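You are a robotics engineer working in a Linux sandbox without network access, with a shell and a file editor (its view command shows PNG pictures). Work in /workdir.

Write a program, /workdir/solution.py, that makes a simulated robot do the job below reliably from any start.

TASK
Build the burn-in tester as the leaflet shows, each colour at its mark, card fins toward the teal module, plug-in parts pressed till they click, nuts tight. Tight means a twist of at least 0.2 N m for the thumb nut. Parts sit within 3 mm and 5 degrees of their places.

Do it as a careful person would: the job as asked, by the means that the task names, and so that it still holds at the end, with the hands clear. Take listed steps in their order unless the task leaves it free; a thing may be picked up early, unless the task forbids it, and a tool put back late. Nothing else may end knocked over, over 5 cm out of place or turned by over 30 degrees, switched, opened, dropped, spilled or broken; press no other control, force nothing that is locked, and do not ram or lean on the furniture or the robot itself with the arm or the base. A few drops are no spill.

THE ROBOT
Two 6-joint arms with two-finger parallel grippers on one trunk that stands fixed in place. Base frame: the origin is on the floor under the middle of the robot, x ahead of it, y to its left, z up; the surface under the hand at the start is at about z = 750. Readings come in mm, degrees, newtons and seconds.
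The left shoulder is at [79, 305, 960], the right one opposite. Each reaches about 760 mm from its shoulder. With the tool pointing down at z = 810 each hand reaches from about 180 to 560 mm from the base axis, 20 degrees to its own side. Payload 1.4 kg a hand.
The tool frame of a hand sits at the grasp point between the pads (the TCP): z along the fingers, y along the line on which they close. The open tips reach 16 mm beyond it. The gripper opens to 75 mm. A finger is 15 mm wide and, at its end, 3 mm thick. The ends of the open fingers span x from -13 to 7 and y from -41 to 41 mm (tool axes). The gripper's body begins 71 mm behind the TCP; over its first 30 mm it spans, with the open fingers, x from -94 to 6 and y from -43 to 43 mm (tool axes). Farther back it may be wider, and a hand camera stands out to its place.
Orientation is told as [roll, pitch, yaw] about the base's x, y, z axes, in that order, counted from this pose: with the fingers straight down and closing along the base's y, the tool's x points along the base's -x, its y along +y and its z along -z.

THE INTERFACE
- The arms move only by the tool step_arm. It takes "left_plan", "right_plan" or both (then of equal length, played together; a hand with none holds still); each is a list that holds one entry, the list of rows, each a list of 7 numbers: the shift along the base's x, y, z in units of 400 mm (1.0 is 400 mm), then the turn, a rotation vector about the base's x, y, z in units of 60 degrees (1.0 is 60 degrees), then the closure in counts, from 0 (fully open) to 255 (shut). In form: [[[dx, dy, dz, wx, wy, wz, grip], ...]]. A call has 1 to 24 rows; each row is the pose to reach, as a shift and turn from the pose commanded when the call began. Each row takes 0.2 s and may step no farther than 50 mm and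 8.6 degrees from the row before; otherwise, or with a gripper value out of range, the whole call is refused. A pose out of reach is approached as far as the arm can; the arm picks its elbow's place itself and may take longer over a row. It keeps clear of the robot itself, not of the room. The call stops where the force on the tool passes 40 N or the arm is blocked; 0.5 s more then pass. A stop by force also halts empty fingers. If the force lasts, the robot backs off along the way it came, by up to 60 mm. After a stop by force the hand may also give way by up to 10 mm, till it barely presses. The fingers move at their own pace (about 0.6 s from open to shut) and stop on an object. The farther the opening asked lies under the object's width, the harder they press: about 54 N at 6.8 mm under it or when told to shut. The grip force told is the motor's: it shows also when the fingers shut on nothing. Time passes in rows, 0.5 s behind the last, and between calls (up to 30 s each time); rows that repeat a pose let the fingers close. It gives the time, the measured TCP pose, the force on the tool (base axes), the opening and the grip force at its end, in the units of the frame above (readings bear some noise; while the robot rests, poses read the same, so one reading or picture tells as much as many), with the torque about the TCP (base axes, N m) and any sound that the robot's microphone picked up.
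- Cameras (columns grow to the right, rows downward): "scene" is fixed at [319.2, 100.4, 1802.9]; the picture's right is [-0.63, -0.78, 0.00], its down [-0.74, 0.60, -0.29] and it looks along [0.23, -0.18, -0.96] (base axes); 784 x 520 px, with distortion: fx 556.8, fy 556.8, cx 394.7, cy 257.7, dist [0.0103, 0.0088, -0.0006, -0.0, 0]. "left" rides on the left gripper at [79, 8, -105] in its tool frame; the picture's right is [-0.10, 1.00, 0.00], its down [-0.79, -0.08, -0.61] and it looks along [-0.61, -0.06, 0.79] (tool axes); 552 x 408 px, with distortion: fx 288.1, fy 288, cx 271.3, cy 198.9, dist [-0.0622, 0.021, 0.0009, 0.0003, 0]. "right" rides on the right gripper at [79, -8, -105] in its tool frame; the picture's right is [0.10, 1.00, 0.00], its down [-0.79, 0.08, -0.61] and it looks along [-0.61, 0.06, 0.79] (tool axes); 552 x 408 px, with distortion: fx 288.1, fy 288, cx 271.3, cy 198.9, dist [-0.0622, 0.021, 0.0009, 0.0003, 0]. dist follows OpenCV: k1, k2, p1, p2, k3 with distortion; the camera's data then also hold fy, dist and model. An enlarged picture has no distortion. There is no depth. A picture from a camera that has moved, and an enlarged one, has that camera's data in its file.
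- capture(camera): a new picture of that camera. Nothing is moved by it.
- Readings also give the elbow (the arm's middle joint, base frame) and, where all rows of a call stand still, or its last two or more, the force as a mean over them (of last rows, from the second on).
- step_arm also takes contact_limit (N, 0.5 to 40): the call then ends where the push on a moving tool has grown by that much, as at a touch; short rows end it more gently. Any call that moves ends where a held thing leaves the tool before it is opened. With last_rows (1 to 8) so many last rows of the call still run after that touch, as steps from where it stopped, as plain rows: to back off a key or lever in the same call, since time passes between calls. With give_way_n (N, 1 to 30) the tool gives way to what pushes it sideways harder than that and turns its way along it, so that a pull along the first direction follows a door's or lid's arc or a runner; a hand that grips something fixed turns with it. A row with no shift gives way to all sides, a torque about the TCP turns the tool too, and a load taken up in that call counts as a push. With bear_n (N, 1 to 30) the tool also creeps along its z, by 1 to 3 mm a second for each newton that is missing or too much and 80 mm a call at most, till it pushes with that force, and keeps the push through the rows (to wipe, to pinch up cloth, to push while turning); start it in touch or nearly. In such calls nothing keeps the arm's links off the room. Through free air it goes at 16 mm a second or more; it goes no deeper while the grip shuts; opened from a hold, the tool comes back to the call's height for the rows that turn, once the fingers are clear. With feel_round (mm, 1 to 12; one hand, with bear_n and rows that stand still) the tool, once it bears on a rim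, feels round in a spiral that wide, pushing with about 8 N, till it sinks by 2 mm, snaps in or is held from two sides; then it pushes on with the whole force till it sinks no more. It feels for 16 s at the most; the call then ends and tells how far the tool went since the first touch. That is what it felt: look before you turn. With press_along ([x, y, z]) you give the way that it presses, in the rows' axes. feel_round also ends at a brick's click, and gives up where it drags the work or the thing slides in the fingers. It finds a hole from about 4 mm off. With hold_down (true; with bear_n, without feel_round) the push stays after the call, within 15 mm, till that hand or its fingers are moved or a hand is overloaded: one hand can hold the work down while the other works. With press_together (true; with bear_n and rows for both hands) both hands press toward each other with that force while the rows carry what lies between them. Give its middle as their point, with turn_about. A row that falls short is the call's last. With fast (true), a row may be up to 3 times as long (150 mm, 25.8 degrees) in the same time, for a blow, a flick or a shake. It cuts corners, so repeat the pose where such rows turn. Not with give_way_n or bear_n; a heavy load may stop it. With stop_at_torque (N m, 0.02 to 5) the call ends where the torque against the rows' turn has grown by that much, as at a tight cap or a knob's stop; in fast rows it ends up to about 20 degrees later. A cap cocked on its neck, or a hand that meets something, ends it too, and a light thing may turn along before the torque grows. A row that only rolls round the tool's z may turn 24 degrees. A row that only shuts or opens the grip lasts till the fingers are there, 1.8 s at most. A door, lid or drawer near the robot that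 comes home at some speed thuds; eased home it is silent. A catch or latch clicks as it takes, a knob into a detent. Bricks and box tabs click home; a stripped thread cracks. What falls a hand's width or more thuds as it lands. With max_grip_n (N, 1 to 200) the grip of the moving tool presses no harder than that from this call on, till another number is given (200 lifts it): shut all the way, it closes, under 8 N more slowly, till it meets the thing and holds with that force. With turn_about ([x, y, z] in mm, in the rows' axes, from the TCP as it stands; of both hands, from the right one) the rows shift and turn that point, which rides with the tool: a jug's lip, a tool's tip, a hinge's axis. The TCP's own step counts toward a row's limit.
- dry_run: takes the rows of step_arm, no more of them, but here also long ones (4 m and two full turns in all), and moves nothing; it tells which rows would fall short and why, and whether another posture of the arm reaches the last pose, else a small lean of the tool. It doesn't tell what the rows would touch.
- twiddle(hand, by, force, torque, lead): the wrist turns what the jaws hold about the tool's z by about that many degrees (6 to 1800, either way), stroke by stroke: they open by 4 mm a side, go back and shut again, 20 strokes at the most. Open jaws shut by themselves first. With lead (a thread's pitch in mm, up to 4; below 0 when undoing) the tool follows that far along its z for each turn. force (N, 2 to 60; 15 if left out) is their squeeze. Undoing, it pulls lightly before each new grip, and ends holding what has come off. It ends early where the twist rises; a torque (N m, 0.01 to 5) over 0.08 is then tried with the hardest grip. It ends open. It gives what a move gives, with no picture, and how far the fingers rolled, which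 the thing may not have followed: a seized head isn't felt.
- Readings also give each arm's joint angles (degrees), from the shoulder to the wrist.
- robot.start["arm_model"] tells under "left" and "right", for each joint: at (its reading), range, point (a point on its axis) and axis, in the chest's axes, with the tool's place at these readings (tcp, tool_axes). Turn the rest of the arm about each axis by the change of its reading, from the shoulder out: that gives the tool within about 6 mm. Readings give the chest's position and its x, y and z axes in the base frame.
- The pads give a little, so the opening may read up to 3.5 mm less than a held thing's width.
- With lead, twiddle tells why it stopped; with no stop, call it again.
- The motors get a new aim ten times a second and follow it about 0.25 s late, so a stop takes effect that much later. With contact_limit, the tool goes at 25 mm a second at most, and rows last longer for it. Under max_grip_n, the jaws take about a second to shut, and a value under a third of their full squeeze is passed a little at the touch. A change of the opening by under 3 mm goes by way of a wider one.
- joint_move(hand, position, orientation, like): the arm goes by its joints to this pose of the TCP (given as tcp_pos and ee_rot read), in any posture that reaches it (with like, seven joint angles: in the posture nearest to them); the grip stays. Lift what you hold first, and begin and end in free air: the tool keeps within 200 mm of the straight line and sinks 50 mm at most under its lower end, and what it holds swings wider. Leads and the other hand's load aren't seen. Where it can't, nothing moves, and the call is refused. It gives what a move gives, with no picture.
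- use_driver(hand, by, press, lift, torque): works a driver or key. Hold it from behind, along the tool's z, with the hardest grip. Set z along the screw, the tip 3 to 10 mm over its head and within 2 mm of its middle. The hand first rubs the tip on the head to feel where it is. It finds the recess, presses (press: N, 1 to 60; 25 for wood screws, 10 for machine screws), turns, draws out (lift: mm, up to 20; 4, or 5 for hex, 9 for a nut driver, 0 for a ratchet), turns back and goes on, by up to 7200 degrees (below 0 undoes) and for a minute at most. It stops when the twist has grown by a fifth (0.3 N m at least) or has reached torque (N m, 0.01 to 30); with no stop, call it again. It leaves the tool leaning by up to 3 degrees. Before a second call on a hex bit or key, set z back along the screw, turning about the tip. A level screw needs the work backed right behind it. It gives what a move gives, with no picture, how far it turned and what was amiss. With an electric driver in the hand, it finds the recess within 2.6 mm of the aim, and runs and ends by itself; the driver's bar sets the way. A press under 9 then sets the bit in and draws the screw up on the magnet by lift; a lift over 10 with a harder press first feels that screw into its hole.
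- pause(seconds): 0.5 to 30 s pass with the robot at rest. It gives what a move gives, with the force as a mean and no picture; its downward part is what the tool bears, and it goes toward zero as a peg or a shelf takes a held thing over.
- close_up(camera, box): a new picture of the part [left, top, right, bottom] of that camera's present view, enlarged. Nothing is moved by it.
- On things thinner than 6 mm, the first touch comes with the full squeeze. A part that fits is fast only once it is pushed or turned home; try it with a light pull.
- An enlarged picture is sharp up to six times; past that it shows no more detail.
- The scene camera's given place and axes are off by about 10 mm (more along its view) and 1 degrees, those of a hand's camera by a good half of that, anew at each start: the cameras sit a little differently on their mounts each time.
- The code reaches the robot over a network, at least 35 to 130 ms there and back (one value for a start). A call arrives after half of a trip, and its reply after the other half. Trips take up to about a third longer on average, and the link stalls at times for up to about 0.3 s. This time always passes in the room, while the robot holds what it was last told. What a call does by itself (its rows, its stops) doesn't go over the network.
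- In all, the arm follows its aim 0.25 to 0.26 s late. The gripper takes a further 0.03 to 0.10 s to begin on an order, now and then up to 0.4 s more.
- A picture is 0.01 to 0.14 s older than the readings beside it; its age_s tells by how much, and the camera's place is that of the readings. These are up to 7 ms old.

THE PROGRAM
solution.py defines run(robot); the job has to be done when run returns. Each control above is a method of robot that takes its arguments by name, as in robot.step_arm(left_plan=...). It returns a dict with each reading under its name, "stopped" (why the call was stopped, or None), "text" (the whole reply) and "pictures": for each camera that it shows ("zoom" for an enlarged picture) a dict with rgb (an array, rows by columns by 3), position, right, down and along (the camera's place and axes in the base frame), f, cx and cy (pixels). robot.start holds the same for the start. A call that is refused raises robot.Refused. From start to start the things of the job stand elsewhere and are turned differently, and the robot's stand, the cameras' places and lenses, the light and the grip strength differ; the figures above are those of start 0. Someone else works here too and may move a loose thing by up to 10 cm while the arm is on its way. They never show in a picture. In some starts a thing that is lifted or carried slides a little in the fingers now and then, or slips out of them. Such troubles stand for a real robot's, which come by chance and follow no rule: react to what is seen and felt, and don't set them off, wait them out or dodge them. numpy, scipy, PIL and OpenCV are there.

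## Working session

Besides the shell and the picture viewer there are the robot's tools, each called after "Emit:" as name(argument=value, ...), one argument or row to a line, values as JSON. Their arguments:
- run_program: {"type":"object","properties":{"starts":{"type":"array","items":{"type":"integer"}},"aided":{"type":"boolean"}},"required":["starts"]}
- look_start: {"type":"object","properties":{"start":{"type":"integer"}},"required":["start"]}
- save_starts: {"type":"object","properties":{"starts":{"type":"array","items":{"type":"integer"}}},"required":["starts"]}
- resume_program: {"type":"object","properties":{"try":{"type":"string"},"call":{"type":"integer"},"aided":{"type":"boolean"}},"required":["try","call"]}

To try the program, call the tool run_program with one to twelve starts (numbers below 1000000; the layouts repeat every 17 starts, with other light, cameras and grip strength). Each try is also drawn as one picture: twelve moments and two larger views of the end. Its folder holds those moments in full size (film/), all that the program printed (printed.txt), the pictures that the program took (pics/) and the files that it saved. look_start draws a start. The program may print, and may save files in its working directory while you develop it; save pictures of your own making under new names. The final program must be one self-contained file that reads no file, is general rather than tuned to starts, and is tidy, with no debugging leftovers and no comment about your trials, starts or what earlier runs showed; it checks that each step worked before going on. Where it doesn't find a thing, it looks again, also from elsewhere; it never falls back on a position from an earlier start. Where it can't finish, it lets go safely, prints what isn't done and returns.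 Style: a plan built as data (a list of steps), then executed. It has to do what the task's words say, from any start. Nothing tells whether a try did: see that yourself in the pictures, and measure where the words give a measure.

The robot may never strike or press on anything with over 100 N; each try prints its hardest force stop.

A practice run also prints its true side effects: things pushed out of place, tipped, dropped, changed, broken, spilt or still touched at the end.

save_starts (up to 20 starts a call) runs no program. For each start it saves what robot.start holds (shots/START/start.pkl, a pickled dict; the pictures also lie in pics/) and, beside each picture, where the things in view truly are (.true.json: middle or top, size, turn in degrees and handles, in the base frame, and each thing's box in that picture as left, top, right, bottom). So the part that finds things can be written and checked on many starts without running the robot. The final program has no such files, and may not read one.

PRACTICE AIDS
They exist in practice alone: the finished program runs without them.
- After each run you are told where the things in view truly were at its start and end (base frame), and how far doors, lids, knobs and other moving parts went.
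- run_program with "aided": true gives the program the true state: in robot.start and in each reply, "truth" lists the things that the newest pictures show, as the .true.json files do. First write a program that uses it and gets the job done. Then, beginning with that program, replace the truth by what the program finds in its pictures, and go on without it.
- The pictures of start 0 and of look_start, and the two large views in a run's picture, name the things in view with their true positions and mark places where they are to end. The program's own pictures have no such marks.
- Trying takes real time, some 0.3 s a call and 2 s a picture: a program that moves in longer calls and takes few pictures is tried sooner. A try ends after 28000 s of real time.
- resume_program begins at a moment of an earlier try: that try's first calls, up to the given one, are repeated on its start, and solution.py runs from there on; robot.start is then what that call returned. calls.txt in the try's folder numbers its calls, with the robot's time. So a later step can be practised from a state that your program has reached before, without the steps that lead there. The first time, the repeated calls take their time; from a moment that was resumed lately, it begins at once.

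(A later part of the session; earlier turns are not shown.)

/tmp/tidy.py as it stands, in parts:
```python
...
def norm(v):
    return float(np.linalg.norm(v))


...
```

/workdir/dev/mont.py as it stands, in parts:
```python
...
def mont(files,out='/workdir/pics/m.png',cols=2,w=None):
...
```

Emit:
run_program(
  starts=[73,74,75,76,77,78,79,80,81,82,83,84],
)

```text
start 73: the program ran to its end; ended at 1270 s after 805 calls; force stops 0; side effects: none; picture: runs/049_start73/film.png
truly, at the start (base frame, mm): retaining bar middle [644.0, -344.0, 766.0], turned -93.0 degrees; fan cartridge middle [566.0, 256.0, 784.0], turned -60.0 degrees; fan cartridge middle [613.0, 172.0, 784.0], turned -60.0 degrees; plug-in relay middle [563.0, -358.0, 767.0], turned -92.0 degrees; plug-in relay middle [553.0, -451.0, 767.0], turned -50.0 degrees; power module middle [568.0, -285.0, 763.0], turned -89.0 degrees; network module middle [557.0, -220.0, 763.0], turned -94.0 degrees; red computer card middle [407.0, 193.0, 786.0], turned -124.0 degrees; yellow computer card middle [372.0, 140.0, 786.0], turned -124.0 degrees; green computer card middle [443.0, 247.0, 786.0], turned -124.0 degrees; white computer card middle [390.0, 167.0, 786.0], turned -124.0 degrees; orange computer card middle [425.0, 220.0, 786.0], turned -124.0 degrees; purple blade fuse middle [368.0, -256.0, 764.0], turned -65.0 degrees; orange blade fuse middle [353.0, -223.0, 764.0], turned -65.0 degrees; orange blade fuse middle [383.0, -288.0, 764.0], turned -65.0 degrees; purple blade fuse middle [413.0, -354.0, 764.0], turned -65.0 degrees
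truly, at the end (base frame, mm): retaining bar middle [405.0, -47.0, 834.0], turned -90.0 degrees; fan cartridge middle [465.0, -83.0, 793.0], turned -90.0 degrees; fan cartridge middle [464.0, -11.0, 793.0], turned -90.0 degrees; plug-in relay middle [452.0, -153.0, 780.0], turned -90.0 degrees; plug-in relay middle [451.0, 59.0, 780.0], turned -89.0 degrees; power module middle [348.0, 59.0, 776.0], turned -90.0 degrees; network module middle [349.0, -153.0, 776.0], turned -89.0 degrees; red computer card middle [405.0, 4.0, 797.0], turned -90.0 degrees; yellow computer card middle [405.0, -22.0, 797.0], turned -90.0 degrees; green computer card middle [405.0, -48.0, 797.0], turned -90.0 degrees; white computer card middle [406.0, -74.0, 797.0], turned -89.0 degrees; orange computer card middle [406.0, -99.0, 797.0], turned -90.0 degrees; purple blade fuse middle [336.0, -74.0, 774.0], turned -89.0 degrees; orange blade fuse middle [336.0, -100.0, 774.0], turned -89.0 degrees; orange blade fuse middle [335.0, -48.0, 774.0], turned -89.0 degrees; purple blade fuse middle [335.0, 4.0, 774.0], turned -90.0 degrees
tighten nut 2 of 2: the fingers missed the nut
The tester is built.

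start 74: the program ran to its end; ended at 1173 s after 770 calls; force stops 0; side effects: none; picture: runs/049_start74/film.png
truly, at the start (base frame, mm): retaining bar middle [662.0, -338.0, 766.0], turned -88.0 degrees; fan cartridge middle [676.0, 266.0, 784.0], turned -74.0 degrees; fan cartridge middle [703.0, 174.0, 784.0], turned -74.0 degrees; plug-in relay middle [510.0, -390.0, 767.0], turned -94.0 degrees; plug-in relay middle [514.0, -439.0, 767.0], turned -117.0 degrees; power module middle [563.0, -308.0, 763.0], turned -86.0 degrees; network module middle [563.0, -234.0, 763.0], turned -90.0 degrees; red computer card middle [459.0, 218.0, 786.0], turned -113.0 degrees; yellow computer card middle [434.0, 159.0, 786.0], turned -113.0 degrees; green computer card middle [484.0, 277.0, 786.0], turned -113.0 degrees; white computer card middle [446.0, 188.0, 786.0], turned -113.0 degrees; orange computer card middle [471.0, 247.0, 786.0], turned -113.0 degrees; purple blade fuse middle [374.0, -262.0, 764.0], turned -66.0 degrees; orange blade fuse middle [359.0, -229.0, 764.0], turned -66.0 degrees; orange blade fuse middle [388.0, -295.0, 764.0], turned -66.0 degrees; purple blade fuse middle [417.0, -361.0, 764.0], turned -66.0 degrees
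truly, at the end (base frame, mm): retaining bar middle [428.0, -41.0, 834.0], turned -88.0 degrees; fan cartridge middle [487.0, -74.0, 793.0], turned -88.0 degrees; fan cartridge middle [485.0, -2.0, 793.0], turned -88.0 degrees; plug-in relay middle [477.0, -145.0, 780.0], turned -87.0 degrees; plug-in relay middle [469.0, 67.0, 780.0], turned -88.0 degrees; power module middle [366.0, 63.0, 776.0], turned -88.0 degrees; network module middle [374.0, -149.0, 776.0], turned -88.0 degrees; red computer card middle [425.0, 11.0, 797.0], turned -87.0 degrees; yellow computer card middle [426.0, -15.0, 797.0], turned -88.0 degrees; green computer card middle [427.0, -41.0, 797.0], turned -87.0 degrees; white computer card middle [428.0, -67.0, 797.0], turned -88.0 degrees; orange computer card middle [429.0, -93.0, 797.0], turned -87.0 degrees; purple blade fuse middle [358.0, -69.0, 774.0], turned -88.0 degrees; orange blade fuse middle [359.0, -95.0, 774.0], turned -88.0 degrees; orange blade fuse middle [357.0, -44.0, 774.0], turned -88.0 degrees; purple blade fuse middle [355.0, 8.0, 774.0], turned -88.0 degrees
fit module 2 of 2: the teal module is not where it was
The tester is built.

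start 75: the program ran to its end; ended at 1188 s after 732 calls; force stops 0; side effects: none; picture: runs/049_start75/film.png
truly, at the start (base frame, mm): retaining bar middle [649.0, -316.0, 766.0], turned -104.0 degrees; fan cartridge middle [620.0, 235.0, 784.0], turned -81.0 degrees; fan cartridge middle [636.0, 140.0, 784.0], turned -81.0 degrees; plug-in relay middle [493.0, -287.0, 767.0], turned -83.0 degrees; plug-in relay middle [464.0, -445.0, 767.0], turned -80.0 degrees; power module middle [562.0, -303.0, 763.0], turned -97.0 degrees; network module middle [560.0, -222.0, 763.0], turned -87.0 degrees; red computer card middle [431.0, 206.0, 786.0], turned -95.0 degrees; yellow computer card middle [425.0, 143.0, 786.0], turned -95.0 degrees; green computer card middle [437.0, 270.0, 786.0], turned -95.0 degrees; white computer card middle [428.0, 174.0, 786.0], turned -95.0 degrees; orange computer card middle [434.0, 238.0, 786.0], turned -95.0 degrees; purple blade fuse middle [389.0, -241.0, 764.0], turned -111.0 degrees; orange blade fuse middle [402.0, -208.0, 764.0], turned -111.0 degrees; orange blade fuse middle [376.0, -275.0, 764.0], turned -111.0 degrees; purple blade fuse middle [351.0, -342.0, 764.0], turned -111.0 degrees
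truly, at the end (base frame, mm): retaining bar middle [405.0, -31.0, 834.0], turned -91.0 degrees; fan cartridge middle [463.0, -69.0, 793.0], turned -91.0 degrees; fan cartridge middle [464.0, 3.0, 793.0], turned -91.0 degrees; plug-in relay middle [452.0, 73.0, 780.0], turned -91.0 degrees; plug-in relay middle [449.0, -139.0, 780.0], turned -91.0 degrees; power module middle [349.0, 75.0, 776.0], turned -90.0 degrees; network module middle [346.0, -137.0, 776.0], turned -91.0 degrees; red computer card middle [406.0, 20.0, 797.0], turned -91.0 degrees; yellow computer card middle [405.0, -6.0, 797.0], turned -91.0 degrees; green computer card middle [405.0, -33.0, 797.0], turned -90.0 degrees; white computer card middle [404.0, -58.0, 797.0], turned -90.0 degrees; orange computer card middle [404.0, -84.0, 797.0], turned -90.0 degrees; purple blade fuse middle [334.0, -57.0, 774.0], turned -91.0 degrees; orange blade fuse middle [335.0, -5.0, 774.0], turned -91.0 degrees; orange blade fuse middle [334.0, -83.0, 774.0], turned -91.0 degrees; purple blade fuse middle [335.0, 21.0, 774.0], turned -91.0 degrees
tighten nut 1 of 2: the fingers missed the nut
The tester is built.

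start 76: the program ran to its end; ended at 1089 s after 689 calls; force stops 0; side effects: none; picture: runs/049_start76/film.png
truly, at the start (base frame, mm): retaining bar middle [636.0, -363.0, 766.0], turned -88.0 degrees; fan cartridge middle [645.0, 189.0, 784.0], turned -105.0 degrees; fan cartridge middle [620.0, 96.0, 784.0], turned -105.0 degrees; plug-in relay middle [563.0, -421.0, 767.0], turned -98.0 degrees; plug-in relay middle [574.0, -499.0, 767.0], turned -116.0 degrees; power module middle [570.0, -336.0, 763.0], turned -86.0 degrees; network module middle [561.0, -277.0, 763.0], turned -98.0 degrees; red computer card middle [500.0, 182.0, 786.0], turned -68.0 degrees; yellow computer card middle [524.0, 123.0, 786.0], turned -68.0 degrees; green computer card middle [475.0, 241.0, 786.0], turned -68.0 degrees; white computer card middle [512.0, 153.0, 786.0], turned -68.0 degrees; orange computer card middle [488.0, 212.0, 786.0], turned -68.0 degrees; purple blade fuse middle [483.0, -317.0, 764.0], turned -84.0 degrees; orange blade fuse middle [479.0, -281.0, 764.0], turned -84.0 degrees; orange blade fuse middle [487.0, -352.0, 764.0], turned -84.0 degrees; purple blade fuse middle [495.0, -424.0, 764.0], turned -84.0 degrees
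truly, at the end (base frame, mm): retaining bar middle [414.0, -75.0, 834.0], turned -93.0 degrees; fan cartridge middle [471.0, -114.0, 793.0], turned -93.0 degrees; fan cartridge middle [475.0, -42.0, 793.0], turned -93.0 degrees; plug-in relay middle [466.0, 28.0, 780.0], turned -93.0 degrees; plug-in relay middle [454.0, -183.0, 780.0], turned -94.0 degrees; power module middle [363.0, 34.0, 776.0], turned -93.0 degrees; network module middle [351.0, -178.0, 776.0], turned -93.0 degrees; red computer card middle [417.0, -23.0, 797.0], turned -93.0 degrees; yellow computer card middle [416.0, -49.0, 797.0], turned -93.0 degrees; green computer card middle [414.0, -75.0, 797.0], turned -93.0 degrees; white computer card middle [413.0, -101.0, 797.0], turned -93.0 degrees; orange computer card middle [411.0, -127.0, 797.0], turned -93.0 degrees; purple blade fuse middle [343.0, -97.0, 774.0], turned -93.0 degrees; orange blade fuse middle [341.0, -123.0, 774.0], turned -93.0 degrees; orange blade fuse middle [344.0, -71.0, 774.0], turned -93.0 degrees; purple blade fuse middle [347.0, -20.0, 774.0], turned -93.0 degrees
fit relay 2 of 2: the relay has moved
The tester is built.

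start 77: the program ran to its end; ended at 1153 s after 734 calls; force stops 0; side effects: none; picture: runs/049_start77/film.png
truly, at the start (base frame, mm): retaining bar middle [659.0, -384.0, 766.0], turned -98.0 degrees; fan cartridge middle [677.0, 210.0, 784.0], turned -103.0 degrees; fan cartridge middle [656.0, 117.0, 784.0], turned -103.0 degrees; plug-in relay middle [543.0, -434.0, 767.0], turned -85.0 degrees; power module middle [558.0, -333.0, 763.0], turned -107.0 degrees; network module middle [558.0, -268.0, 763.0], turned -85.0 degrees; red computer card middle [528.0, 185.0, 786.0], turned -105.0 degrees; yellow computer card middle [511.0, 123.0, 786.0], turned -105.0 degrees; green computer card middle [544.0, 247.0, 786.0], turned -105.0 degrees; white computer card middle [519.0, 154.0, 786.0], turned -105.0 degrees; orange computer card middle [536.0, 216.0, 786.0], turned -105.0 degrees; purple blade fuse middle [448.0, -318.0, 764.0], turned -70.0 degrees; orange blade fuse middle [436.0, -284.0, 764.0], turned -70.0 degrees; orange blade fuse middle [460.0, -352.0, 764.0], turned -70.0 degrees; thumb nut middle [711.0, -236.0, 757.0], turned -72.0 degrees; thumb nut middle [715.0, -280.0, 757.0], turned -88.0 degrees
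truly, at the end (base frame, mm): retaining bar middle [413.0, -70.0, 834.0], turned -94.0 degrees; fan cartridge middle [469.0, -111.0, 793.0], turned -94.0 degrees; fan cartridge middle [474.0, -39.0, 793.0], turned -94.0 degrees; plug-in relay middle [466.0, 31.0, 780.0], turned -95.0 degrees; plug-in relay middle [450.0, -180.0, 780.0], turned -94.0 degrees; power module middle [364.0, 39.0, 776.0], turned -94.0 degrees; network module middle [347.0, -172.0, 776.0], turned -94.0 degrees; red computer card middle [416.0, -19.0, 797.0], turned -94.0 degrees; yellow computer card middle [414.0, -45.0, 797.0], turned -94.0 degrees; green computer card middle [412.0, -71.0, 797.0], turned -94.0 degrees; white computer card middle [411.0, -97.0, 797.0], turned -94.0 degrees; orange computer card middle [409.0, -123.0, 797.0], turned -94.0 degrees; purple blade fuse middle [341.0, -91.0, 774.0], turned -94.0 degrees; orange blade fuse middle [339.0, -117.0, 774.0], turned -94.0 degrees; orange blade fuse middle [343.0, -66.0, 774.0], turned -94.0 degrees; purple blade fuse middle [347.0, -14.0, 774.0], turned -95.0 degrees
The tester is built.

start 78: the program ran to its end; ended at 1325 s after 830 calls; force stops 1, the hardest at 40 N; side effects: none; picture: runs/049_start78/film.png
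truly, at the start (base frame, mm): retaining bar middle [651.0, -361.0, 766.0], turned -92.0 degrees; fan cartridge middle [705.0, 82.0, 784.0], turned -89.0 degrees; fan cartridge middle [706.0, -14.0, 784.0], turned -89.0 degrees; plug-in relay middle [538.0, -417.0, 767.0], turned -73.0 degrees; plug-in relay middle [579.0, -473.0, 767.0], turned -117.0 degrees; power module middle [573.0, -348.0, 763.0], turned -94.0 degrees; network module middle [582.0, -270.0, 763.0], turned -90.0 degrees; red computer card middle [503.0, 147.0, 786.0], turned -89.0 degrees; yellow computer card middle [505.0, 83.0, 786.0], turned -89.0 degrees; green computer card middle [502.0, 211.0, 786.0], turned -89.0 degrees; white computer card middle [504.0, 115.0, 786.0], turned -89.0 degrees; orange computer card middle [503.0, 179.0, 786.0], turned -89.0 degrees; purple blade fuse middle [451.0, -346.0, 764.0], turned -106.0 degrees; orange blade fuse middle [461.0, -312.0, 764.0], turned -106.0 degrees; orange blade fuse middle [441.0, -381.0, 764.0], turned -106.0 degrees; purple blade fuse middle [420.0, -450.0, 764.0], turned -106.0 degrees
truly, at the end (base frame, mm): retaining bar middle [402.0, -99.0, 834.0], turned -94.0 degrees; fan cartridge middle [458.0, -138.0, 793.0], turned -93.0 degrees; fan cartridge middle [463.0, -67.0, 793.0], turned -94.0 degrees; plug-in relay middle [441.0, -207.0, 780.0], turned -94.0 degrees; plug-in relay middle [455.0, 4.0, 780.0], turned -94.0 degrees; power module middle [352.0, 11.0, 776.0], turned -93.0 degrees; network module middle [337.0, -200.0, 776.0], turned -94.0 degrees; red computer card middle [405.0, -47.0, 797.0], turned -94.0 degrees; yellow computer card middle [404.0, -73.0, 797.0], turned -93.0 degrees; green computer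 card middle [402.0, -99.0, 797.0], turned -93.0 degrees; white computer card middle [400.0, -125.0, 797.0], turned -93.0 degrees; orange computer card middle [399.0, -150.0, 797.0], turned -94.0 degrees; purple blade fuse middle [330.0, -119.0, 774.0], turned -94.0 degrees; orange blade fuse middle [329.0, -146.0, 774.0], turned -94.0 degrees; orange blade fuse middle [332.0, -94.0, 774.0], turned -94.0 degrees; purple blade fuse middle [336.0, -42.0, 774.0], turned -94.0 degrees
fit relay 2 of 2: the relay is not where it was
The tester is built.

start 79: the program ran to its end; ended at 1205 s after 781 calls; force stops 0; side effects: none; picture: runs/049_start79/film.png
truly, at the start (base frame, mm): retaining bar middle [655.0, -404.0, 766.0], turned -81.0 degrees; fan cartridge middle [691.0, 224.0, 784.0], turned -110.0 degrees; fan cartridge middle [658.0, 134.0, 784.0], turned -110.0 degrees; plug-in relay middle [579.0, -401.0, 767.0], turned -77.0 degrees; plug-in relay middle [522.0, -491.0, 767.0], turned -99.0 degrees; power module middle [645.0, -278.0, 763.0], turned -88.0 degrees; network module middle [568.0, -265.0, 763.0], turned -83.0 degrees; red computer card middle [495.0, 191.0, 786.0], turned -106.0 degrees; yellow computer card middle [477.0, 129.0, 786.0], turned -106.0 degrees; green computer card middle [512.0, 253.0, 786.0], turned -106.0 degrees; white computer card middle [486.0, 160.0, 786.0], turned -106.0 degrees; orange computer card middle [503.0, 222.0, 786.0], turned -106.0 degrees; purple blade fuse middle [435.0, -200.0, 764.0], turned -89.0 degrees; orange blade fuse middle [435.0, -164.0, 764.0], turned -89.0 degrees; orange blade fuse middle [435.0, -236.0, 764.0], turned -89.0 degrees; purple blade fuse middle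 [436.0, -308.0, 764.0], turned -89.0 degrees
truly, at the end (base frame, mm): retaining bar middle [406.0, -31.0, 834.0], turned -90.0 degrees; fan cartridge middle [465.0, -66.0, 793.0], turned -90.0 degrees; fan cartridge middle [465.0, 6.0, 793.0], turned -90.0 degrees; plug-in relay middle [452.0, 76.0, 780.0], turned -90.0 degrees; plug-in relay middle [451.0, -136.0, 780.0], turned -90.0 degrees; power module middle [350.0, 76.0, 776.0], turned -90.0 degrees; network module middle [348.0, -136.0, 776.0], turned -91.0 degrees; red computer card middle [406.0, 22.0, 797.0], turned -90.0 degrees; yellow computer card middle [406.0, -4.0, 797.0], turned -90.0 degrees; green computer card middle [406.0, -30.0, 797.0], turned -90.0 degrees; white computer card middle [406.0, -56.0, 797.0], turned -90.0 degrees; orange computer card middle [406.0, -83.0, 797.0], turned -90.0 degrees; purple blade fuse middle [336.0, -56.0, 774.0], turned -90.0 degrees; orange blade fuse middle [336.0, -4.0, 774.0], turned -90.0 degrees; orange blade fuse middle [336.0, -82.0, 774.0], turned -90.0 degrees; purple blade fuse middle [336.0, 22.0, 774.0], turned -90.0 degrees
The tester is built.

start 80: the program ran to its end; ended at 1277 s after 804 calls; force stops 0; side effects: none; picture: runs/049_start80/film.png
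truly, at the start (base frame, mm): retaining bar middle [650.0, -400.0, 766.0], turned -96.0 degrees; fan cartridge middle [663.0, 245.0, 784.0], turned -101.0 degrees; fan cartridge middle [645.0, 151.0, 784.0], turned -101.0 degrees; plug-in relay middle [585.0, -418.0, 767.0], turned -110.0 degrees; plug-in relay middle [492.0, -456.0, 767.0], turned -105.0 degrees; power module middle [569.0, -352.0, 763.0], turned -87.0 degrees; network module middle [574.0, -280.0, 763.0], turned -94.0 degrees; red computer card middle [492.0, 169.0, 786.0], turned -86.0 degrees; yellow computer card middle [496.0, 105.0, 786.0], turned -86.0 degrees; green computer card middle [488.0, 233.0, 786.0], turned -86.0 degrees; white computer card middle [494.0, 137.0, 786.0], turned -86.0 degrees; orange computer card middle [490.0, 201.0, 786.0], turned -86.0 degrees; purple blade fuse middle [375.0, -318.0, 764.0], turned -64.0 degrees; orange blade fuse middle [359.0, -286.0, 764.0], turned -64.0 degrees; orange blade fuse middle [391.0, -351.0, 764.0], turned -64.0 degrees; purple blade fuse middle [423.0, -415.0, 764.0], turned -64.0 degrees
truly, at the end (base frame, mm): retaining bar middle [411.0, -81.0, 834.0], turned -93.0 degrees; fan cartridge middle [468.0, -119.0, 793.0], turned -93.0 degrees; fan cartridge middle [472.0, -47.0, 793.0], turned -93.0 degrees; plug-in relay middle [462.0, 23.0, 780.0], turned -93.0 degrees; plug-in relay middle [452.0, -189.0, 780.0], turned -92.0 degrees; power module middle [359.0, 28.0, 776.0], turned -93.0 degrees; network module middle [349.0, -184.0, 776.0], turned -93.0 degrees; red computer card middle [414.0, -29.0, 797.0], turned -92.0 degrees; yellow computer card middle [412.0, -55.0, 797.0], turned -93.0 degrees; green computer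 card middle [411.0, -81.0, 797.0], turned -92.0 degrees; white computer card middle [410.0, -107.0, 797.0], turned -92.0 degrees; orange computer card middle [409.0, -133.0, 797.0], turned -93.0 degrees; purple blade fuse middle [340.0, -103.0, 774.0], turned -93.0 degrees; orange blade fuse middle [339.0, -129.0, 774.0], turned -93.0 degrees; orange blade fuse middle [341.0, -78.0, 774.0], turned -93.0 degrees; purple blade fuse middle [344.0, -25.0, 774.0], turned -92.0 degrees
The tester is built.

start 81: the program ran to its end; ended at 1118 s after 695 calls; force stops 0; side effects: none; picture: runs/049_start81/film.png
truly, at the start (base frame, mm): retaining bar middle [651.0, -389.0, 766.0], turned -92.0 degrees; fan cartridge middle [671.0, 203.0, 784.0], turned -122.0 degrees; fan cartridge middle [620.0, 122.0, 784.0], turned -122.0 degrees; plug-in relay middle [506.0, -331.0, 767.0], turned -100.0 degrees; plug-in relay middle [553.0, -455.0, 767.0], turned -107.0 degrees; power module middle [561.0, -333.0, 763.0], turned -88.0 degrees; network module middle [584.0, -271.0, 763.0], turned -100.0 degrees; red computer card middle [472.0, 171.0, 786.0], turned -110.0 degrees; yellow computer card middle [450.0, 110.0, 786.0], turned -110.0 degrees; green computer card middle [494.0, 231.0, 786.0], turned -110.0 degrees; white computer card middle [461.0, 140.0, 786.0], turned -110.0 degrees; orange computer card middle [483.0, 201.0, 786.0], turned -110.0 degrees; purple blade fuse middle [452.0, -314.0, 764.0], turned -85.0 degrees; orange blade fuse middle [449.0, -278.0, 764.0], turned -85.0 degrees; orange blade fuse middle [455.0, -350.0, 764.0], turned -85.0 degrees; purple blade fuse middle [460.0, -421.0, 764.0], turned -85.0 degrees
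truly, at the end (base frame, mm): retaining bar middle [408.0, -86.0, 834.0], turned -94.0 degrees; fan cartridge middle [464.0, -125.0, 793.0], turned -94.0 degrees; fan cartridge middle [469.0, -53.0, 793.0], turned -93.0 degrees; plug-in relay middle [447.0, -194.0, 780.0], turned -94.0 degrees; plug-in relay middle [460.0, 17.0, 780.0], turned -94.0 degrees; power module middle [357.0, 24.0, 776.0], turned -94.0 degrees; network module middle [344.0, -188.0, 776.0], turned -94.0 degrees; red computer card middle [411.0, -34.0, 797.0], turned -93.0 degrees; yellow computer card middle [409.0, -60.0, 797.0], turned -93.0 degrees; green computer card middle [408.0, -86.0, 797.0], turned -93.0 degrees; white computer card middle [406.0, -111.0, 797.0], turned -94.0 degrees; orange computer card middle [404.0, -138.0, 797.0], turned -93.0 degrees; purple blade fuse middle [336.0, -107.0, 774.0], turned -94.0 degrees; orange blade fuse middle [335.0, -133.0, 774.0], turned -94.0 degrees; orange blade fuse middle [338.0, -81.0, 774.0], turned -93.0 degrees; purple blade fuse middle [341.0, -30.0, 774.0], turned -93.0 degrees
The tester is built.

start 82: the program ran to its end; ended at 1197 s after 705 calls; force stops 0; side effects: none; picture: runs/049_start82/film.png
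truly, at the start (base frame, mm): retaining bar middle [659.0, -374.0, 766.0], turned -83.0 degrees; fan cartridge middle [683.0, 207.0, 784.0], turned -99.0 degrees; fan cartridge middle [668.0, 112.0, 784.0], turned -99.0 degrees; plug-in relay middle [534.0, -411.0, 767.0], turned -123.0 degrees; plug-in relay middle [524.0, -511.0, 767.0], turned -76.0 degrees; power module middle [558.0, -339.0, 763.0], turned -80.0 degrees; network module middle [589.0, -282.0, 763.0], turned -93.0 degrees; red computer card middle [483.0, 186.0, 786.0], turned -127.0 degrees; yellow computer card middle [444.0, 135.0, 786.0], turned -127.0 degrees; green computer card middle [521.0, 237.0, 786.0], turned -127.0 degrees; white computer card middle [463.0, 161.0, 786.0], turned -127.0 degrees; orange computer card middle [502.0, 212.0, 786.0], turned -127.0 degrees; purple blade fuse middle [436.0, -320.0, 764.0], turned -110.0 degrees; orange blade fuse middle [448.0, -286.0, 764.0], turned -110.0 degrees; orange blade fuse middle [424.0, -354.0, 764.0], turned -110.0 degrees; purple blade fuse middle [399.0, -422.0, 764.0], turned -110.0 degrees
truly, at the end (base frame, mm): retaining bar middle [416.0, -74.0, 834.0], turned -94.0 degrees; fan cartridge middle [476.0, -42.0, 793.0], turned -94.0 degrees; fan cartridge middle [471.0, -114.0, 793.0], turned -94.0 degrees; plug-in relay middle [453.0, -183.0, 780.0], turned -95.0 degrees; plug-in relay middle [468.0, 29.0, 780.0], turned -95.0 degrees; power module middle [366.0, 36.0, 776.0], turned -94.0 degrees; network module middle [350.0, -175.0, 776.0], turned -94.0 degrees; red computer card middle [418.0, -22.0, 797.0], turned -94.0 degrees; yellow computer card middle [417.0, -48.0, 797.0], turned -94.0 degrees; green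 computer card middle [415.0, -74.0, 797.0], turned -94.0 degrees; white computer card middle [413.0, -100.0, 797.0], turned -94.0 degrees; orange computer card middle [411.0, -126.0, 797.0], turned -94.0 degrees; purple blade fuse middle [343.0, -95.0, 774.0], turned -94.0 degrees; orange blade fuse middle [341.0, -120.0, 775.0], turned -94.0 degrees; orange blade fuse middle [345.0, -69.0, 774.0], turned -94.0 degrees; purple blade fuse middle [349.0, -17.0, 774.0], turned -94.0 degrees
The tester is built.

start 83: the program ran to its end; ended at 1191 s after 772 calls; force stops 0; side effects: none; picture: runs/049_start83/film.png
truly, at the start (base frame, mm): retaining bar middle [656.0, -364.0, 766.0], turned -79.0 degrees; fan cartridge middle [614.0, 248.0, 784.0], turned -78.0 degrees; fan cartridge middle [634.0, 154.0, 784.0], turned -78.0 degrees; plug-in relay middle [569.0, -401.0, 767.0], turned -79.0 degrees; plug-in relay middle [659.0, -487.0, 767.0], turned -80.0 degrees; power module middle [555.0, -351.0, 763.0], turned -84.0 degrees; network module middle [578.0, -291.0, 763.0], turned -89.0 degrees; red computer card middle [504.0, 173.0, 786.0], turned -74.0 degrees; yellow computer card middle [521.0, 111.0, 786.0], turned -74.0 degrees; green computer card middle [487.0, 234.0, 786.0], turned -74.0 degrees; white computer card middle [512.0, 142.0, 786.0], turned -74.0 degrees; orange computer card middle [495.0, 203.0, 786.0], turned -74.0 degrees; purple blade fuse middle [449.0, -350.0, 764.0], turned -119.0 degrees; orange blade fuse middle [466.0, -319.0, 764.0], turned -119.0 degrees; orange blade fuse middle [431.0, -382.0, 764.0], turned -119.0 degrees; purple blade fuse middle [396.0, -444.0, 764.0], turned -119.0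 degrees
truly, at the end (base frame, mm): retaining bar middle [419.0, -86.0, 834.0], turned -93.0 degrees; fan cartridge middle [477.0, -123.0, 793.0], turned -92.0 degrees; fan cartridge middle [480.0, -51.0, 793.0], turned -92.0 degrees; plug-in relay middle [461.0, -192.0, 780.0], turned -93.0 degrees; plug-in relay middle [470.0, 19.0, 780.0], turned -93.0 degrees; power module middle [366.0, 24.0, 776.0], turned -92.0 degrees; network module middle [358.0, -188.0, 776.0], turned -92.0 degrees; red computer card middle [421.0, -33.0, 797.0], turned -92.0 degrees; yellow computer card middle [420.0, -59.0, 797.0], turned -92.0 degrees; green computer card middle [419.0, -85.0, 797.0], turned -92.0 degrees; white computer card middle [418.0, -111.0, 797.0], turned -92.0 degrees; orange computer card middle [417.0, -137.0, 797.0], turned -92.0 degrees; purple blade fuse middle [348.0, -108.0, 774.0], turned -92.0 degrees; orange blade fuse middle [347.0, -134.0, 774.0], turned -92.0 degrees; orange blade fuse middle [349.0, -82.0, 774.0], turned -92.0 degrees; purple blade fuse middle [351.0, -30.0, 774.0], turned -92.0 degrees
fit module 2 of 2: the teal module has moved
tighten nut 1 of 2: the fingers missed the nut
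The tester is built.

start 84: the program ran to its end; ended at 1085 s after 683 calls; force stops 0; side effects: none; picture: runs/049_start84/film.png
truly, at the start (base frame, mm): retaining bar middle [672.0, -398.0, 766.0], turned -91.0 degrees; fan cartridge middle [634.0, 212.0, 784.0], turned -73.0 degrees; fan cartridge middle [662.0, 120.0, 784.0], turned -73.0 degrees; plug-in relay middle [625.0, -386.0, 767.0], turned -97.0 degrees; plug-in relay middle [570.0, -466.0, 767.0], turned -100.0 degrees; power module middle [561.0, -354.0, 763.0], turned -99.0 degrees; network module middle [568.0, -265.0, 763.0], turned -90.0 degrees; red computer card middle [516.0, 184.0, 786.0], turned -86.0 degrees; yellow computer card middle [520.0, 120.0, 786.0], turned -86.0 degrees; green computer card middle [511.0, 248.0, 786.0], turned -86.0 degrees; white computer card middle [518.0, 152.0, 786.0], turned -86.0 degrees; orange computer card middle [514.0, 216.0, 786.0], turned -86.0 degrees; purple blade fuse middle [474.0, -318.0, 764.0], turned -97.0 degrees; orange blade fuse middle [479.0, -282.0, 764.0], turned -97.0 degrees; orange blade fuse middle [470.0, -354.0, 764.0], turned -97.0 degrees; purple blade fuse middle [461.0, -425.0, 764.0], turned -97.0 degrees
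truly, at the end (base frame, mm): retaining bar middle [404.0, -79.0, 834.0], turned -94.0 degrees; fan cartridge middle [460.0, -119.0, 793.0], turned -93.0 degrees; fan cartridge middle [465.0, -47.0, 793.0], turned -94.0 degrees; plug-in relay middle [456.0, 23.0, 780.0], turned -94.0 degrees; plug-in relay middle [443.0, -188.0, 780.0], turned -94.0 degrees; power module middle [354.0, 30.0, 776.0], turned -94.0 degrees; network module middle [340.0, -182.0, 776.0], turned -93.0 degrees; red computer card middle [407.0, -28.0, 797.0], turned -94.0 degrees; yellow computer card middle [406.0, -54.0, 797.0], turned -93.0 degrees; green computer card middle [404.0, -80.0, 797.0], turned -93.0 degrees; white computer card middle [402.0, -106.0, 797.0], turned -93.0 degrees; orange computer card middle [400.0, -132.0, 797.0], turned -93.0 degrees; purple blade fuse middle [332.0, -101.0, 774.0], turned -94.0 degrees; orange blade fuse middle [331.0, -127.0, 774.0], turned -94.0 degrees; orange blade fuse middle [334.0, -75.0, 774.0], turned -94.0 degrees; purple blade fuse middle [337.0, -23.0, 774.0], turned -92.0 degrees
The tester is built.
```

```bash
cd /workdir; ls runs/049_start78 runs/049_start78/film; grep -v " s \(step_arm\|capture\|close_up\)$" runs/049_start78/calls.txt | head; ls runs/049_start78/pics | tail -12; cat dev/mont.py; cat runs/049_start78/printed.txt; sed -n '/^def chassis_shape/,/^def module/p' src/c_models.py; grep -n "^KIT_PAINTS\|^MARKS\|^ROW\|^PCB\|^POST" -A1 src/c_models.py
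```

```text
runs/049_start78:
calls.txt
film
film.png
pics
printed.txt
solution.py

runs/049_start78/film:
00_0s.png
01_47s.png
02_92s.png
03_139s.png
04_219s.png
05_328s.png
06_447s.png
07_586s.png
08_723s.png
09_893s.png
10_1110s.png
11_1325s.png
796_zoom.json
796_zoom.png
808_zoom.json
808_zoom.png
815_zoom.json
815_zoom.png
818_zoom.json
818_zoom.png
836_right.json
836_right.png
888_zoom.json
888_zoom.png
import sys,cv2,numpy as np
def mont(files,out='/workdir/pics/m.png',cols=2,w=None):
    ims=[cv2.imread(f) if isinstance(f,str) else f for f in files]
    W=w or max(i.shape[1] for i in ims)
    ims=[cv2.resize(i,(W,int(i.shape[0]*W/i.shape[1])),interpolation=cv2.INTER_AREA if W<i.shape[1] else cv2.INTER_CUBIC) for i in ims]
    H=max(i.shape[0] for i in ims)
    rows=(len(ims)+cols-1)//cols
    M=np.zeros((rows*H,cols*W,3),np.uint8)
    for k,i in enumerate(ims):
        M[(k//cols)*H:(k//cols)*H+i.shape[0],(k%cols)*W:(k%cols+1)*W]=i
        if isinstance(files[k],str): cv2.putText(M,files[k].split('/')[-1][:-4],((k%cols)*W+3,(k//cols)*H+12),0,.4,(0,255,255),1)
    cv2.imwrite(out,M)
if __name__=='__main__':
    a=sys.argv[1:]
    mont(a[2:],cols=int(a[0]),w=int(a[1]) or None)
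fit relay 2 of 2: the relay is not where it was
The tester is built.
def chassis_shape(marks):
    """Origin on the table under the middle, x toward the fan sockets; the marks run from +y to -y."""
    film = (PCB, PCB + 0.05)
    solids = [block('steel', 0, 0, 177, 258, (4, 13)), block('pcb', 0, 0, 172.6, 252, (13, PCB))]
    solids += [box('navy', x, (-64, 64), (PCB, 46.75)) for x in ((-24.7, -21.7), (46.3, 49.3))]
    for side, (x, y), mark in zip((1, -1), POSTS, marks['module']):
        solids += [rod('gold', 2, (end, side * 122, 0), 2.5, film) for end in (-82, 82)]
        solids += frame('black', 58, side * 106, 19, 25, 1.8, (PCB, 19.3))
        solids += frame('black', -45, side * 106, 45, 25, 2, (PCB, 19.1))
        solids += frame('navy', 71, side * 36, 22.2, 66.8, 2.7, (PCB, 29.5))
        solids += [rod('post', 2, (x, y, 0), 5.5, (PCB, POST_TOP)), rod('steel', 2, (x, y, 0), 2.8, (POST_TOP, STUD_TOP)),
                   block(mark, -74.5, side * 106, 6, 24, film)]
    for tooth in zip([*(ROW + 1.5), -64], [64, *(ROW - 1.5)]):
        solids += [box('navy', x, tooth, (PCB, 48.3)) for x in ((-21.7, -18), (42.3, 46.3))]
    for y, card, fuse in zip(ROW, marks['card'], marks['fuse']):
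        solids += frame('black', 12, y, 53.3, 6.5, 2.2, (PCB, 20.7)) + frame('black', -57.7, y, 8.2, 22.1, 2.6, (PCB, 21.2))
        solids += [rod(card, 0, (0, y, 34.5), 6, (-24.75, -24.7)), block(fuse, -65.5, y, 6, 16, film)]
    return Shape(solids)


def module_shape(paint):
5:PCB, POST_TOP, STUD_TOP = 13.6, 79.6, 99.0
6:ROW = 26.0 * np.arange(2, -3, -1)
7:POSTS = ((12.0, 79.0), (12.0, -79.0))
8:KIT_PAINTS = {'module': ('grey', 'teal'), 'card': ('red', 'yellow', 'green', 'white', 'orange'),
9-              'fuse': ('purple', 'orange', 'orange', 'purple', 'orange')}
10:MARKS = {'module': [(-74.5, y, PCB) for y in (106, -106)], 'card': [(-24.8, y, 34.5) for y in ROW],
11-         'fuse': [(-65.5, y, PCB) for y in ROW]}
```

View /workdir/runs/049_start78/film.png

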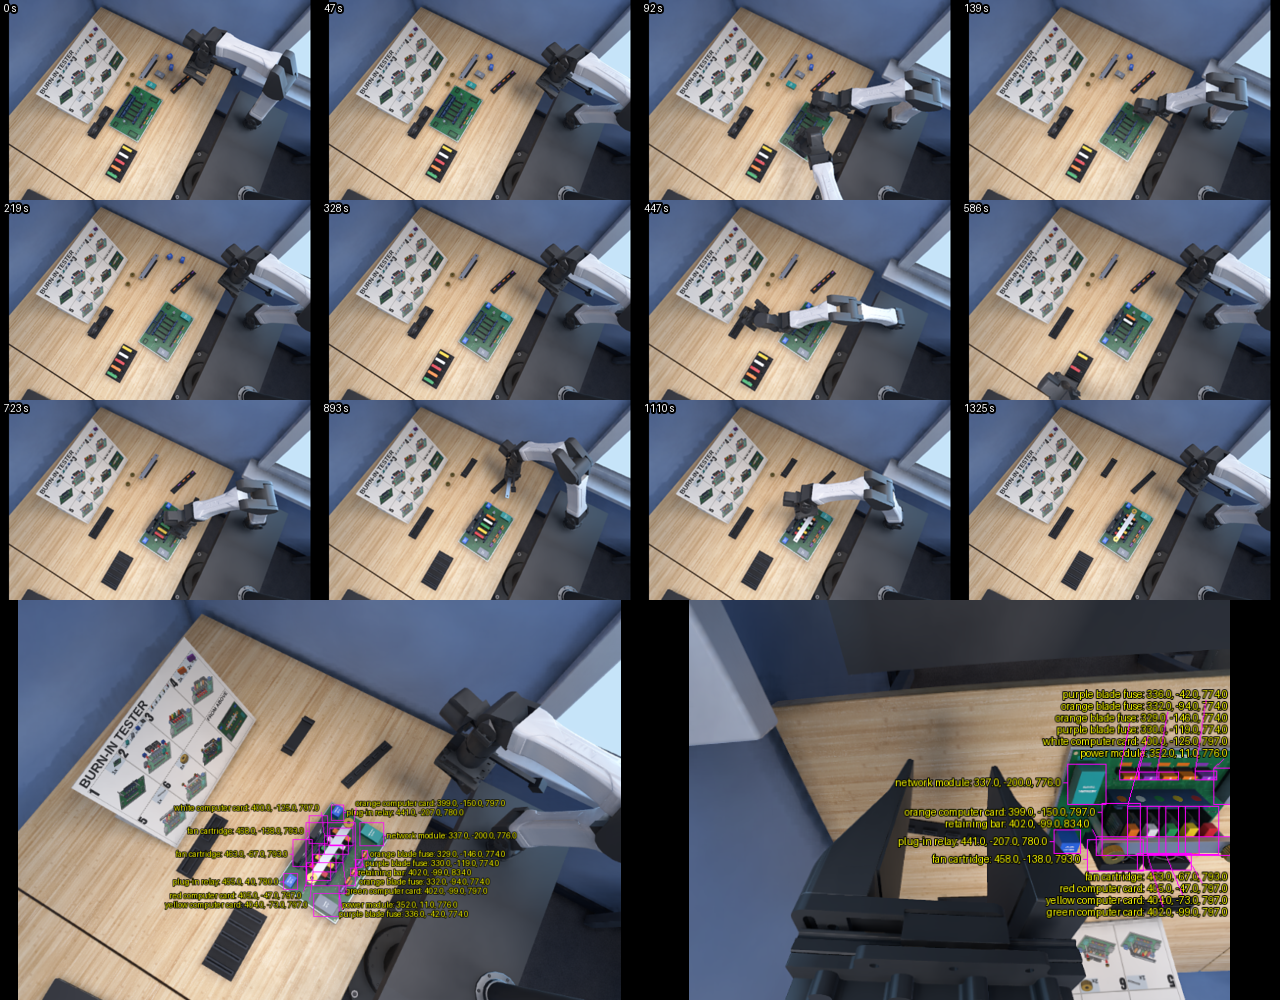

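```bash
cd /workdir; cat > /tmp/ver.py <<'E'
import numpy as np,glob,re,cv2,sys
sys.path.insert(0,'/workdir/dev')
from mont import mont
# end truth: bar, fan, fan, relay, relay, grey, teal, 5 cards, 4 fuses (x,y,z,turn)
D={73:"405 -47 834 -90;465 -83 793 -90;464 -11 793 -90;452 -153 780 -90;451 59 780 -89;348 59 776 -90;349 -153 776 -89;405 4 797 -90;405 -22 797 -90;405 -48 797 -90;406 -74 797 -89;406 -99 797 -90;336 -74 774 -89;336 -100 774 -89;335 -48 774 -89;335 4 774 -90",
74:"428 -41 834 -88;487 -74 793 -88;485 -2 793 -88;477 -145 780 -87;469 67 780 -88;366 63 776 -88;374 -149 776 -88;425 11 797 -87;426 -15 797 -88;427 -41 797 -87;428 -67 797 -88;429 -93 797 -87;358 -69 774 -88;359 -95 774 -88;357 -44 774 -88;355 8 774 -88",
75:"405 -31 834 -91;463 -69 793 -91;464 3 793 -91;452 73 780 -91;449 -139 780 -91;349 75 776 -90;346 -137 776 -91;406 20 797 -91;405 -6 797 -91;405 -33 797 -90;404 -58 797 -90;404 -84 797 -90;334 -57 774 -91;335 -5 774 -91;334 -83 774 -91;335 21 774 -91",
76:"414 -75 834 -93;471 -114 793 -93;475 -42 793 -93;466 28 780 -93;454 -183 780 -94;363 34 776 -93;351 -178 776 -93;417 -23 797 -93;416 -49 797 -93;414 -75 797 -93;413 -101 797 -93;411 -127 797 -93;343 -97 774 -93;341 -123 774 -93;344 -71 774 -93;347 -20 774 -93",
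77:"413 -70 834 -94;469 -111 793 -94;474 -39 793 -94;466 31 780 -95;450 -180 780 -94;364 39 776 -94;347 -172 776 -94;416 -19 797 -94;414 -45 797 -94;412 -71 797 -94;411 -97 797 -94;409 -123 797 -94;341 -91 774 -94;339 -117 774 -94;343 -66 774 -94;347 -14 774 -95",
78:"402 -99 834 -94;458 -138 793 -93;463 -67 793 -94;441 -207 780 -94;455 4 780 -94;352 11 776 -93;337 -200 776 -94;405 -47 797 -94;404 -73 797 -93;402 -99 797 -93;400 -125 797 -93;399 -150 797 -94;330 -119 774 -94;329 -146 774 -94;332 -94 774 -94;336 -42 774 -94",
79:"406 -31 834 -90;465 -66 793 -90;465 6 793 -90;452 76 780 -90;451 -136 780 -90;350 76 776 -90;348 -136 776 -91;406 22 797 -90;406 -4 797 -90;406 -30 797 -90;406 -56 797 -90;406 -83 797 -90;336 -56 774 -90;336 -4 774 -90;336 -82 774 -90;336 22 774 -90",
80:"411 -81 834 -93;468 -119 793 -93;472 -47 793 -93;462 23 780 -93;452 -189 780 -92;359 28 776 -93;349 -184 776 -93;414 -29 797 -92;412 -55 797 -93;411 -81 797 -92;410 -107 797 -92;409 -133 797 -93;340 -103 774 -93;339 -129 774 -93;341 -78 774 -93;344 -25 774 -92",
81:"408 -86 834 -94;464 -125 793 -94;469 -53 793 -93;447 -194 780 -94;460 17 780 -94;357 24 776 -94;344 -188 776 -94;411 -34 797 -93;409 -60 797 -93;408 -86 797 -93;406 -111 797 -94;404 -138 797 -93;336 -107 774 -94;335 -133 774 -94;338 -81 774 -93;341 -30 774 -93",
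82:"416 -74 834 -94;476 -42 793 -94;471 -114 793 -94;453 -183 780 -95;468 29 780 -95;366 36 776 -94;350 -175 776 -94;418 -22 797 -94;417 -48 797 -94;415 -74 797 -94;413 -100 797 -94;411 -126 797 -94;343 -95 774 -94;341 -120 775 -94;345 -69 774 -94;349 -17 774 -94",
83:"419 -86 834 -93;477 -123 793 -92;480 -51 793 -92;461 -192 780 -93;470 19 780 -93;366 24 776 -92;358 -188 776 -92;421 -33 797 -92;420 -59 797 -92;419 -85 797 -92;418 -111 797 -92;417 -137 797 -92;348 -108 774 -92;347 -134 774 -92;349 -82 774 -92;351 -30 774 -92",
84:"404 -79 834 -94;460 -119 793 -93;465 -47 793 -94;456 23 780 -94;443 -188 780 -94;354 30 776 -94;340 -182 776 -93;407 -28 797 -94;406 -54 797 -93;404 -80 797 -93;402 -106 797 -93;400 -132 797 -93;332 -101 774 -94;331 -127 774 -94;334 -75 774 -94;337 -23 774 -92"}
S=[[(12,0)]]+[[(71,36),(71,-36)]]*2+[[(58,106),(58,-106)]]*2+[[(-45,106)],[(-45,-106)]]+[[(12,y)] for y in(52,26,0,-26,-52)]+[[(-57.7,y) for y in ys] for ys in((52,-26),(26,0,-52),(26,0,-52),(52,-26))]
Zs=[834,793,793,780,780,776,776]+[797]*5+[774]*4
for s,t in D.items():
    P=np.array([r.split() for r in t.split(';')],float);a=np.radians(P[:,3].mean()+90);R=np.array([[np.cos(a),-np.sin(a)],[np.sin(a),np.cos(a)]])
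    L=(P[:,:2]-P[0,:2])@R+(12,0);E=np.array([min((l-np.array(q) for q in o),key=np.linalg.norm) for l,o in zip(L,S)]);E-=E.mean(0)
    print(s,'worst mm %.1f'%np.linalg.norm(np.c_[E,P[:,2]-Zs],axis=1).max(),'worst turn %.1f'%np.abs(P[:,3]-P[:,3].mean()).max())
A,B,C=[],[],[]
for s in D:
    d=f'/workdir/runs/049_start{s}/';fs=sorted(glob.glob(d+'pics/*.png'),key=lambda f:int(f.split('/')[-1].split('_')[0]))
    n=[int(f.split('/')[-1].split('_')[0]) for f in fs]
    big=[k for k in range(1,len(fs)) if n[k]-n[k-1]>25 and n[k]>0.75*n[-1] and 'zoom' in fs[k]]
    print(s,[fs[k].split('/')[-1] for k in big])
    def lab(f):
        i=cv2.imread(f);cv2.putText(i,str(s),(5,28),0,1,(0,255,255),2);return i
    A.append(lab(fs[big[0]]));B.append(lab(fs[-1]));C.append(lab([f for f in fs if 'zoom' not in f and 'scene' not in f][-1]))
mont(A,'/workdir/pics/v_a.png',4,400);mont(B,'/workdir/pics/v_b.png',4,400);mont(C,'/workdir/pics/v_c.png',4,400)
E
dev/py /tmp/ver.py
```

```text
73 worst mm 0.9 worst turn 0.6
74 worst mm 1.0 worst turn 0.8
75 worst mm 1.1 worst turn 0.8
76 worst mm 0.7 worst turn 0.9
77 worst mm 1.0 worst turn 0.9
78 worst mm 1.3 worst turn 0.7
79 worst mm 1.0 worst turn 0.9
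80 worst mm 0.7 worst turn 0.7
81 worst mm 0.6 worst turn 0.6
82 worst mm 1.3 worst turn 0.9
83 worst mm 1.2 worst turn 0.8
84 worst mm 0.8 worst turn 1.5
73 ['864_zoom.png']
74 ['739_zoom.png', '827_zoom.png']
75 ['677_zoom.png']
76 ['654_zoom.png', '744_zoom.png']
77 ['707_zoom.png', '793_zoom.png']
78 ['794_zoom.png', '888_zoom.png']
79 ['735_zoom.png', '837_zoom.png']
80 ['756_zoom.png', '863_zoom.png']
81 ['671_zoom.png', '752_zoom.png']
82 ['663_zoom.png', '761_zoom.png']
83 ['715_zoom.png']
84 ['651_zoom.png', '739_zoom.png']
```

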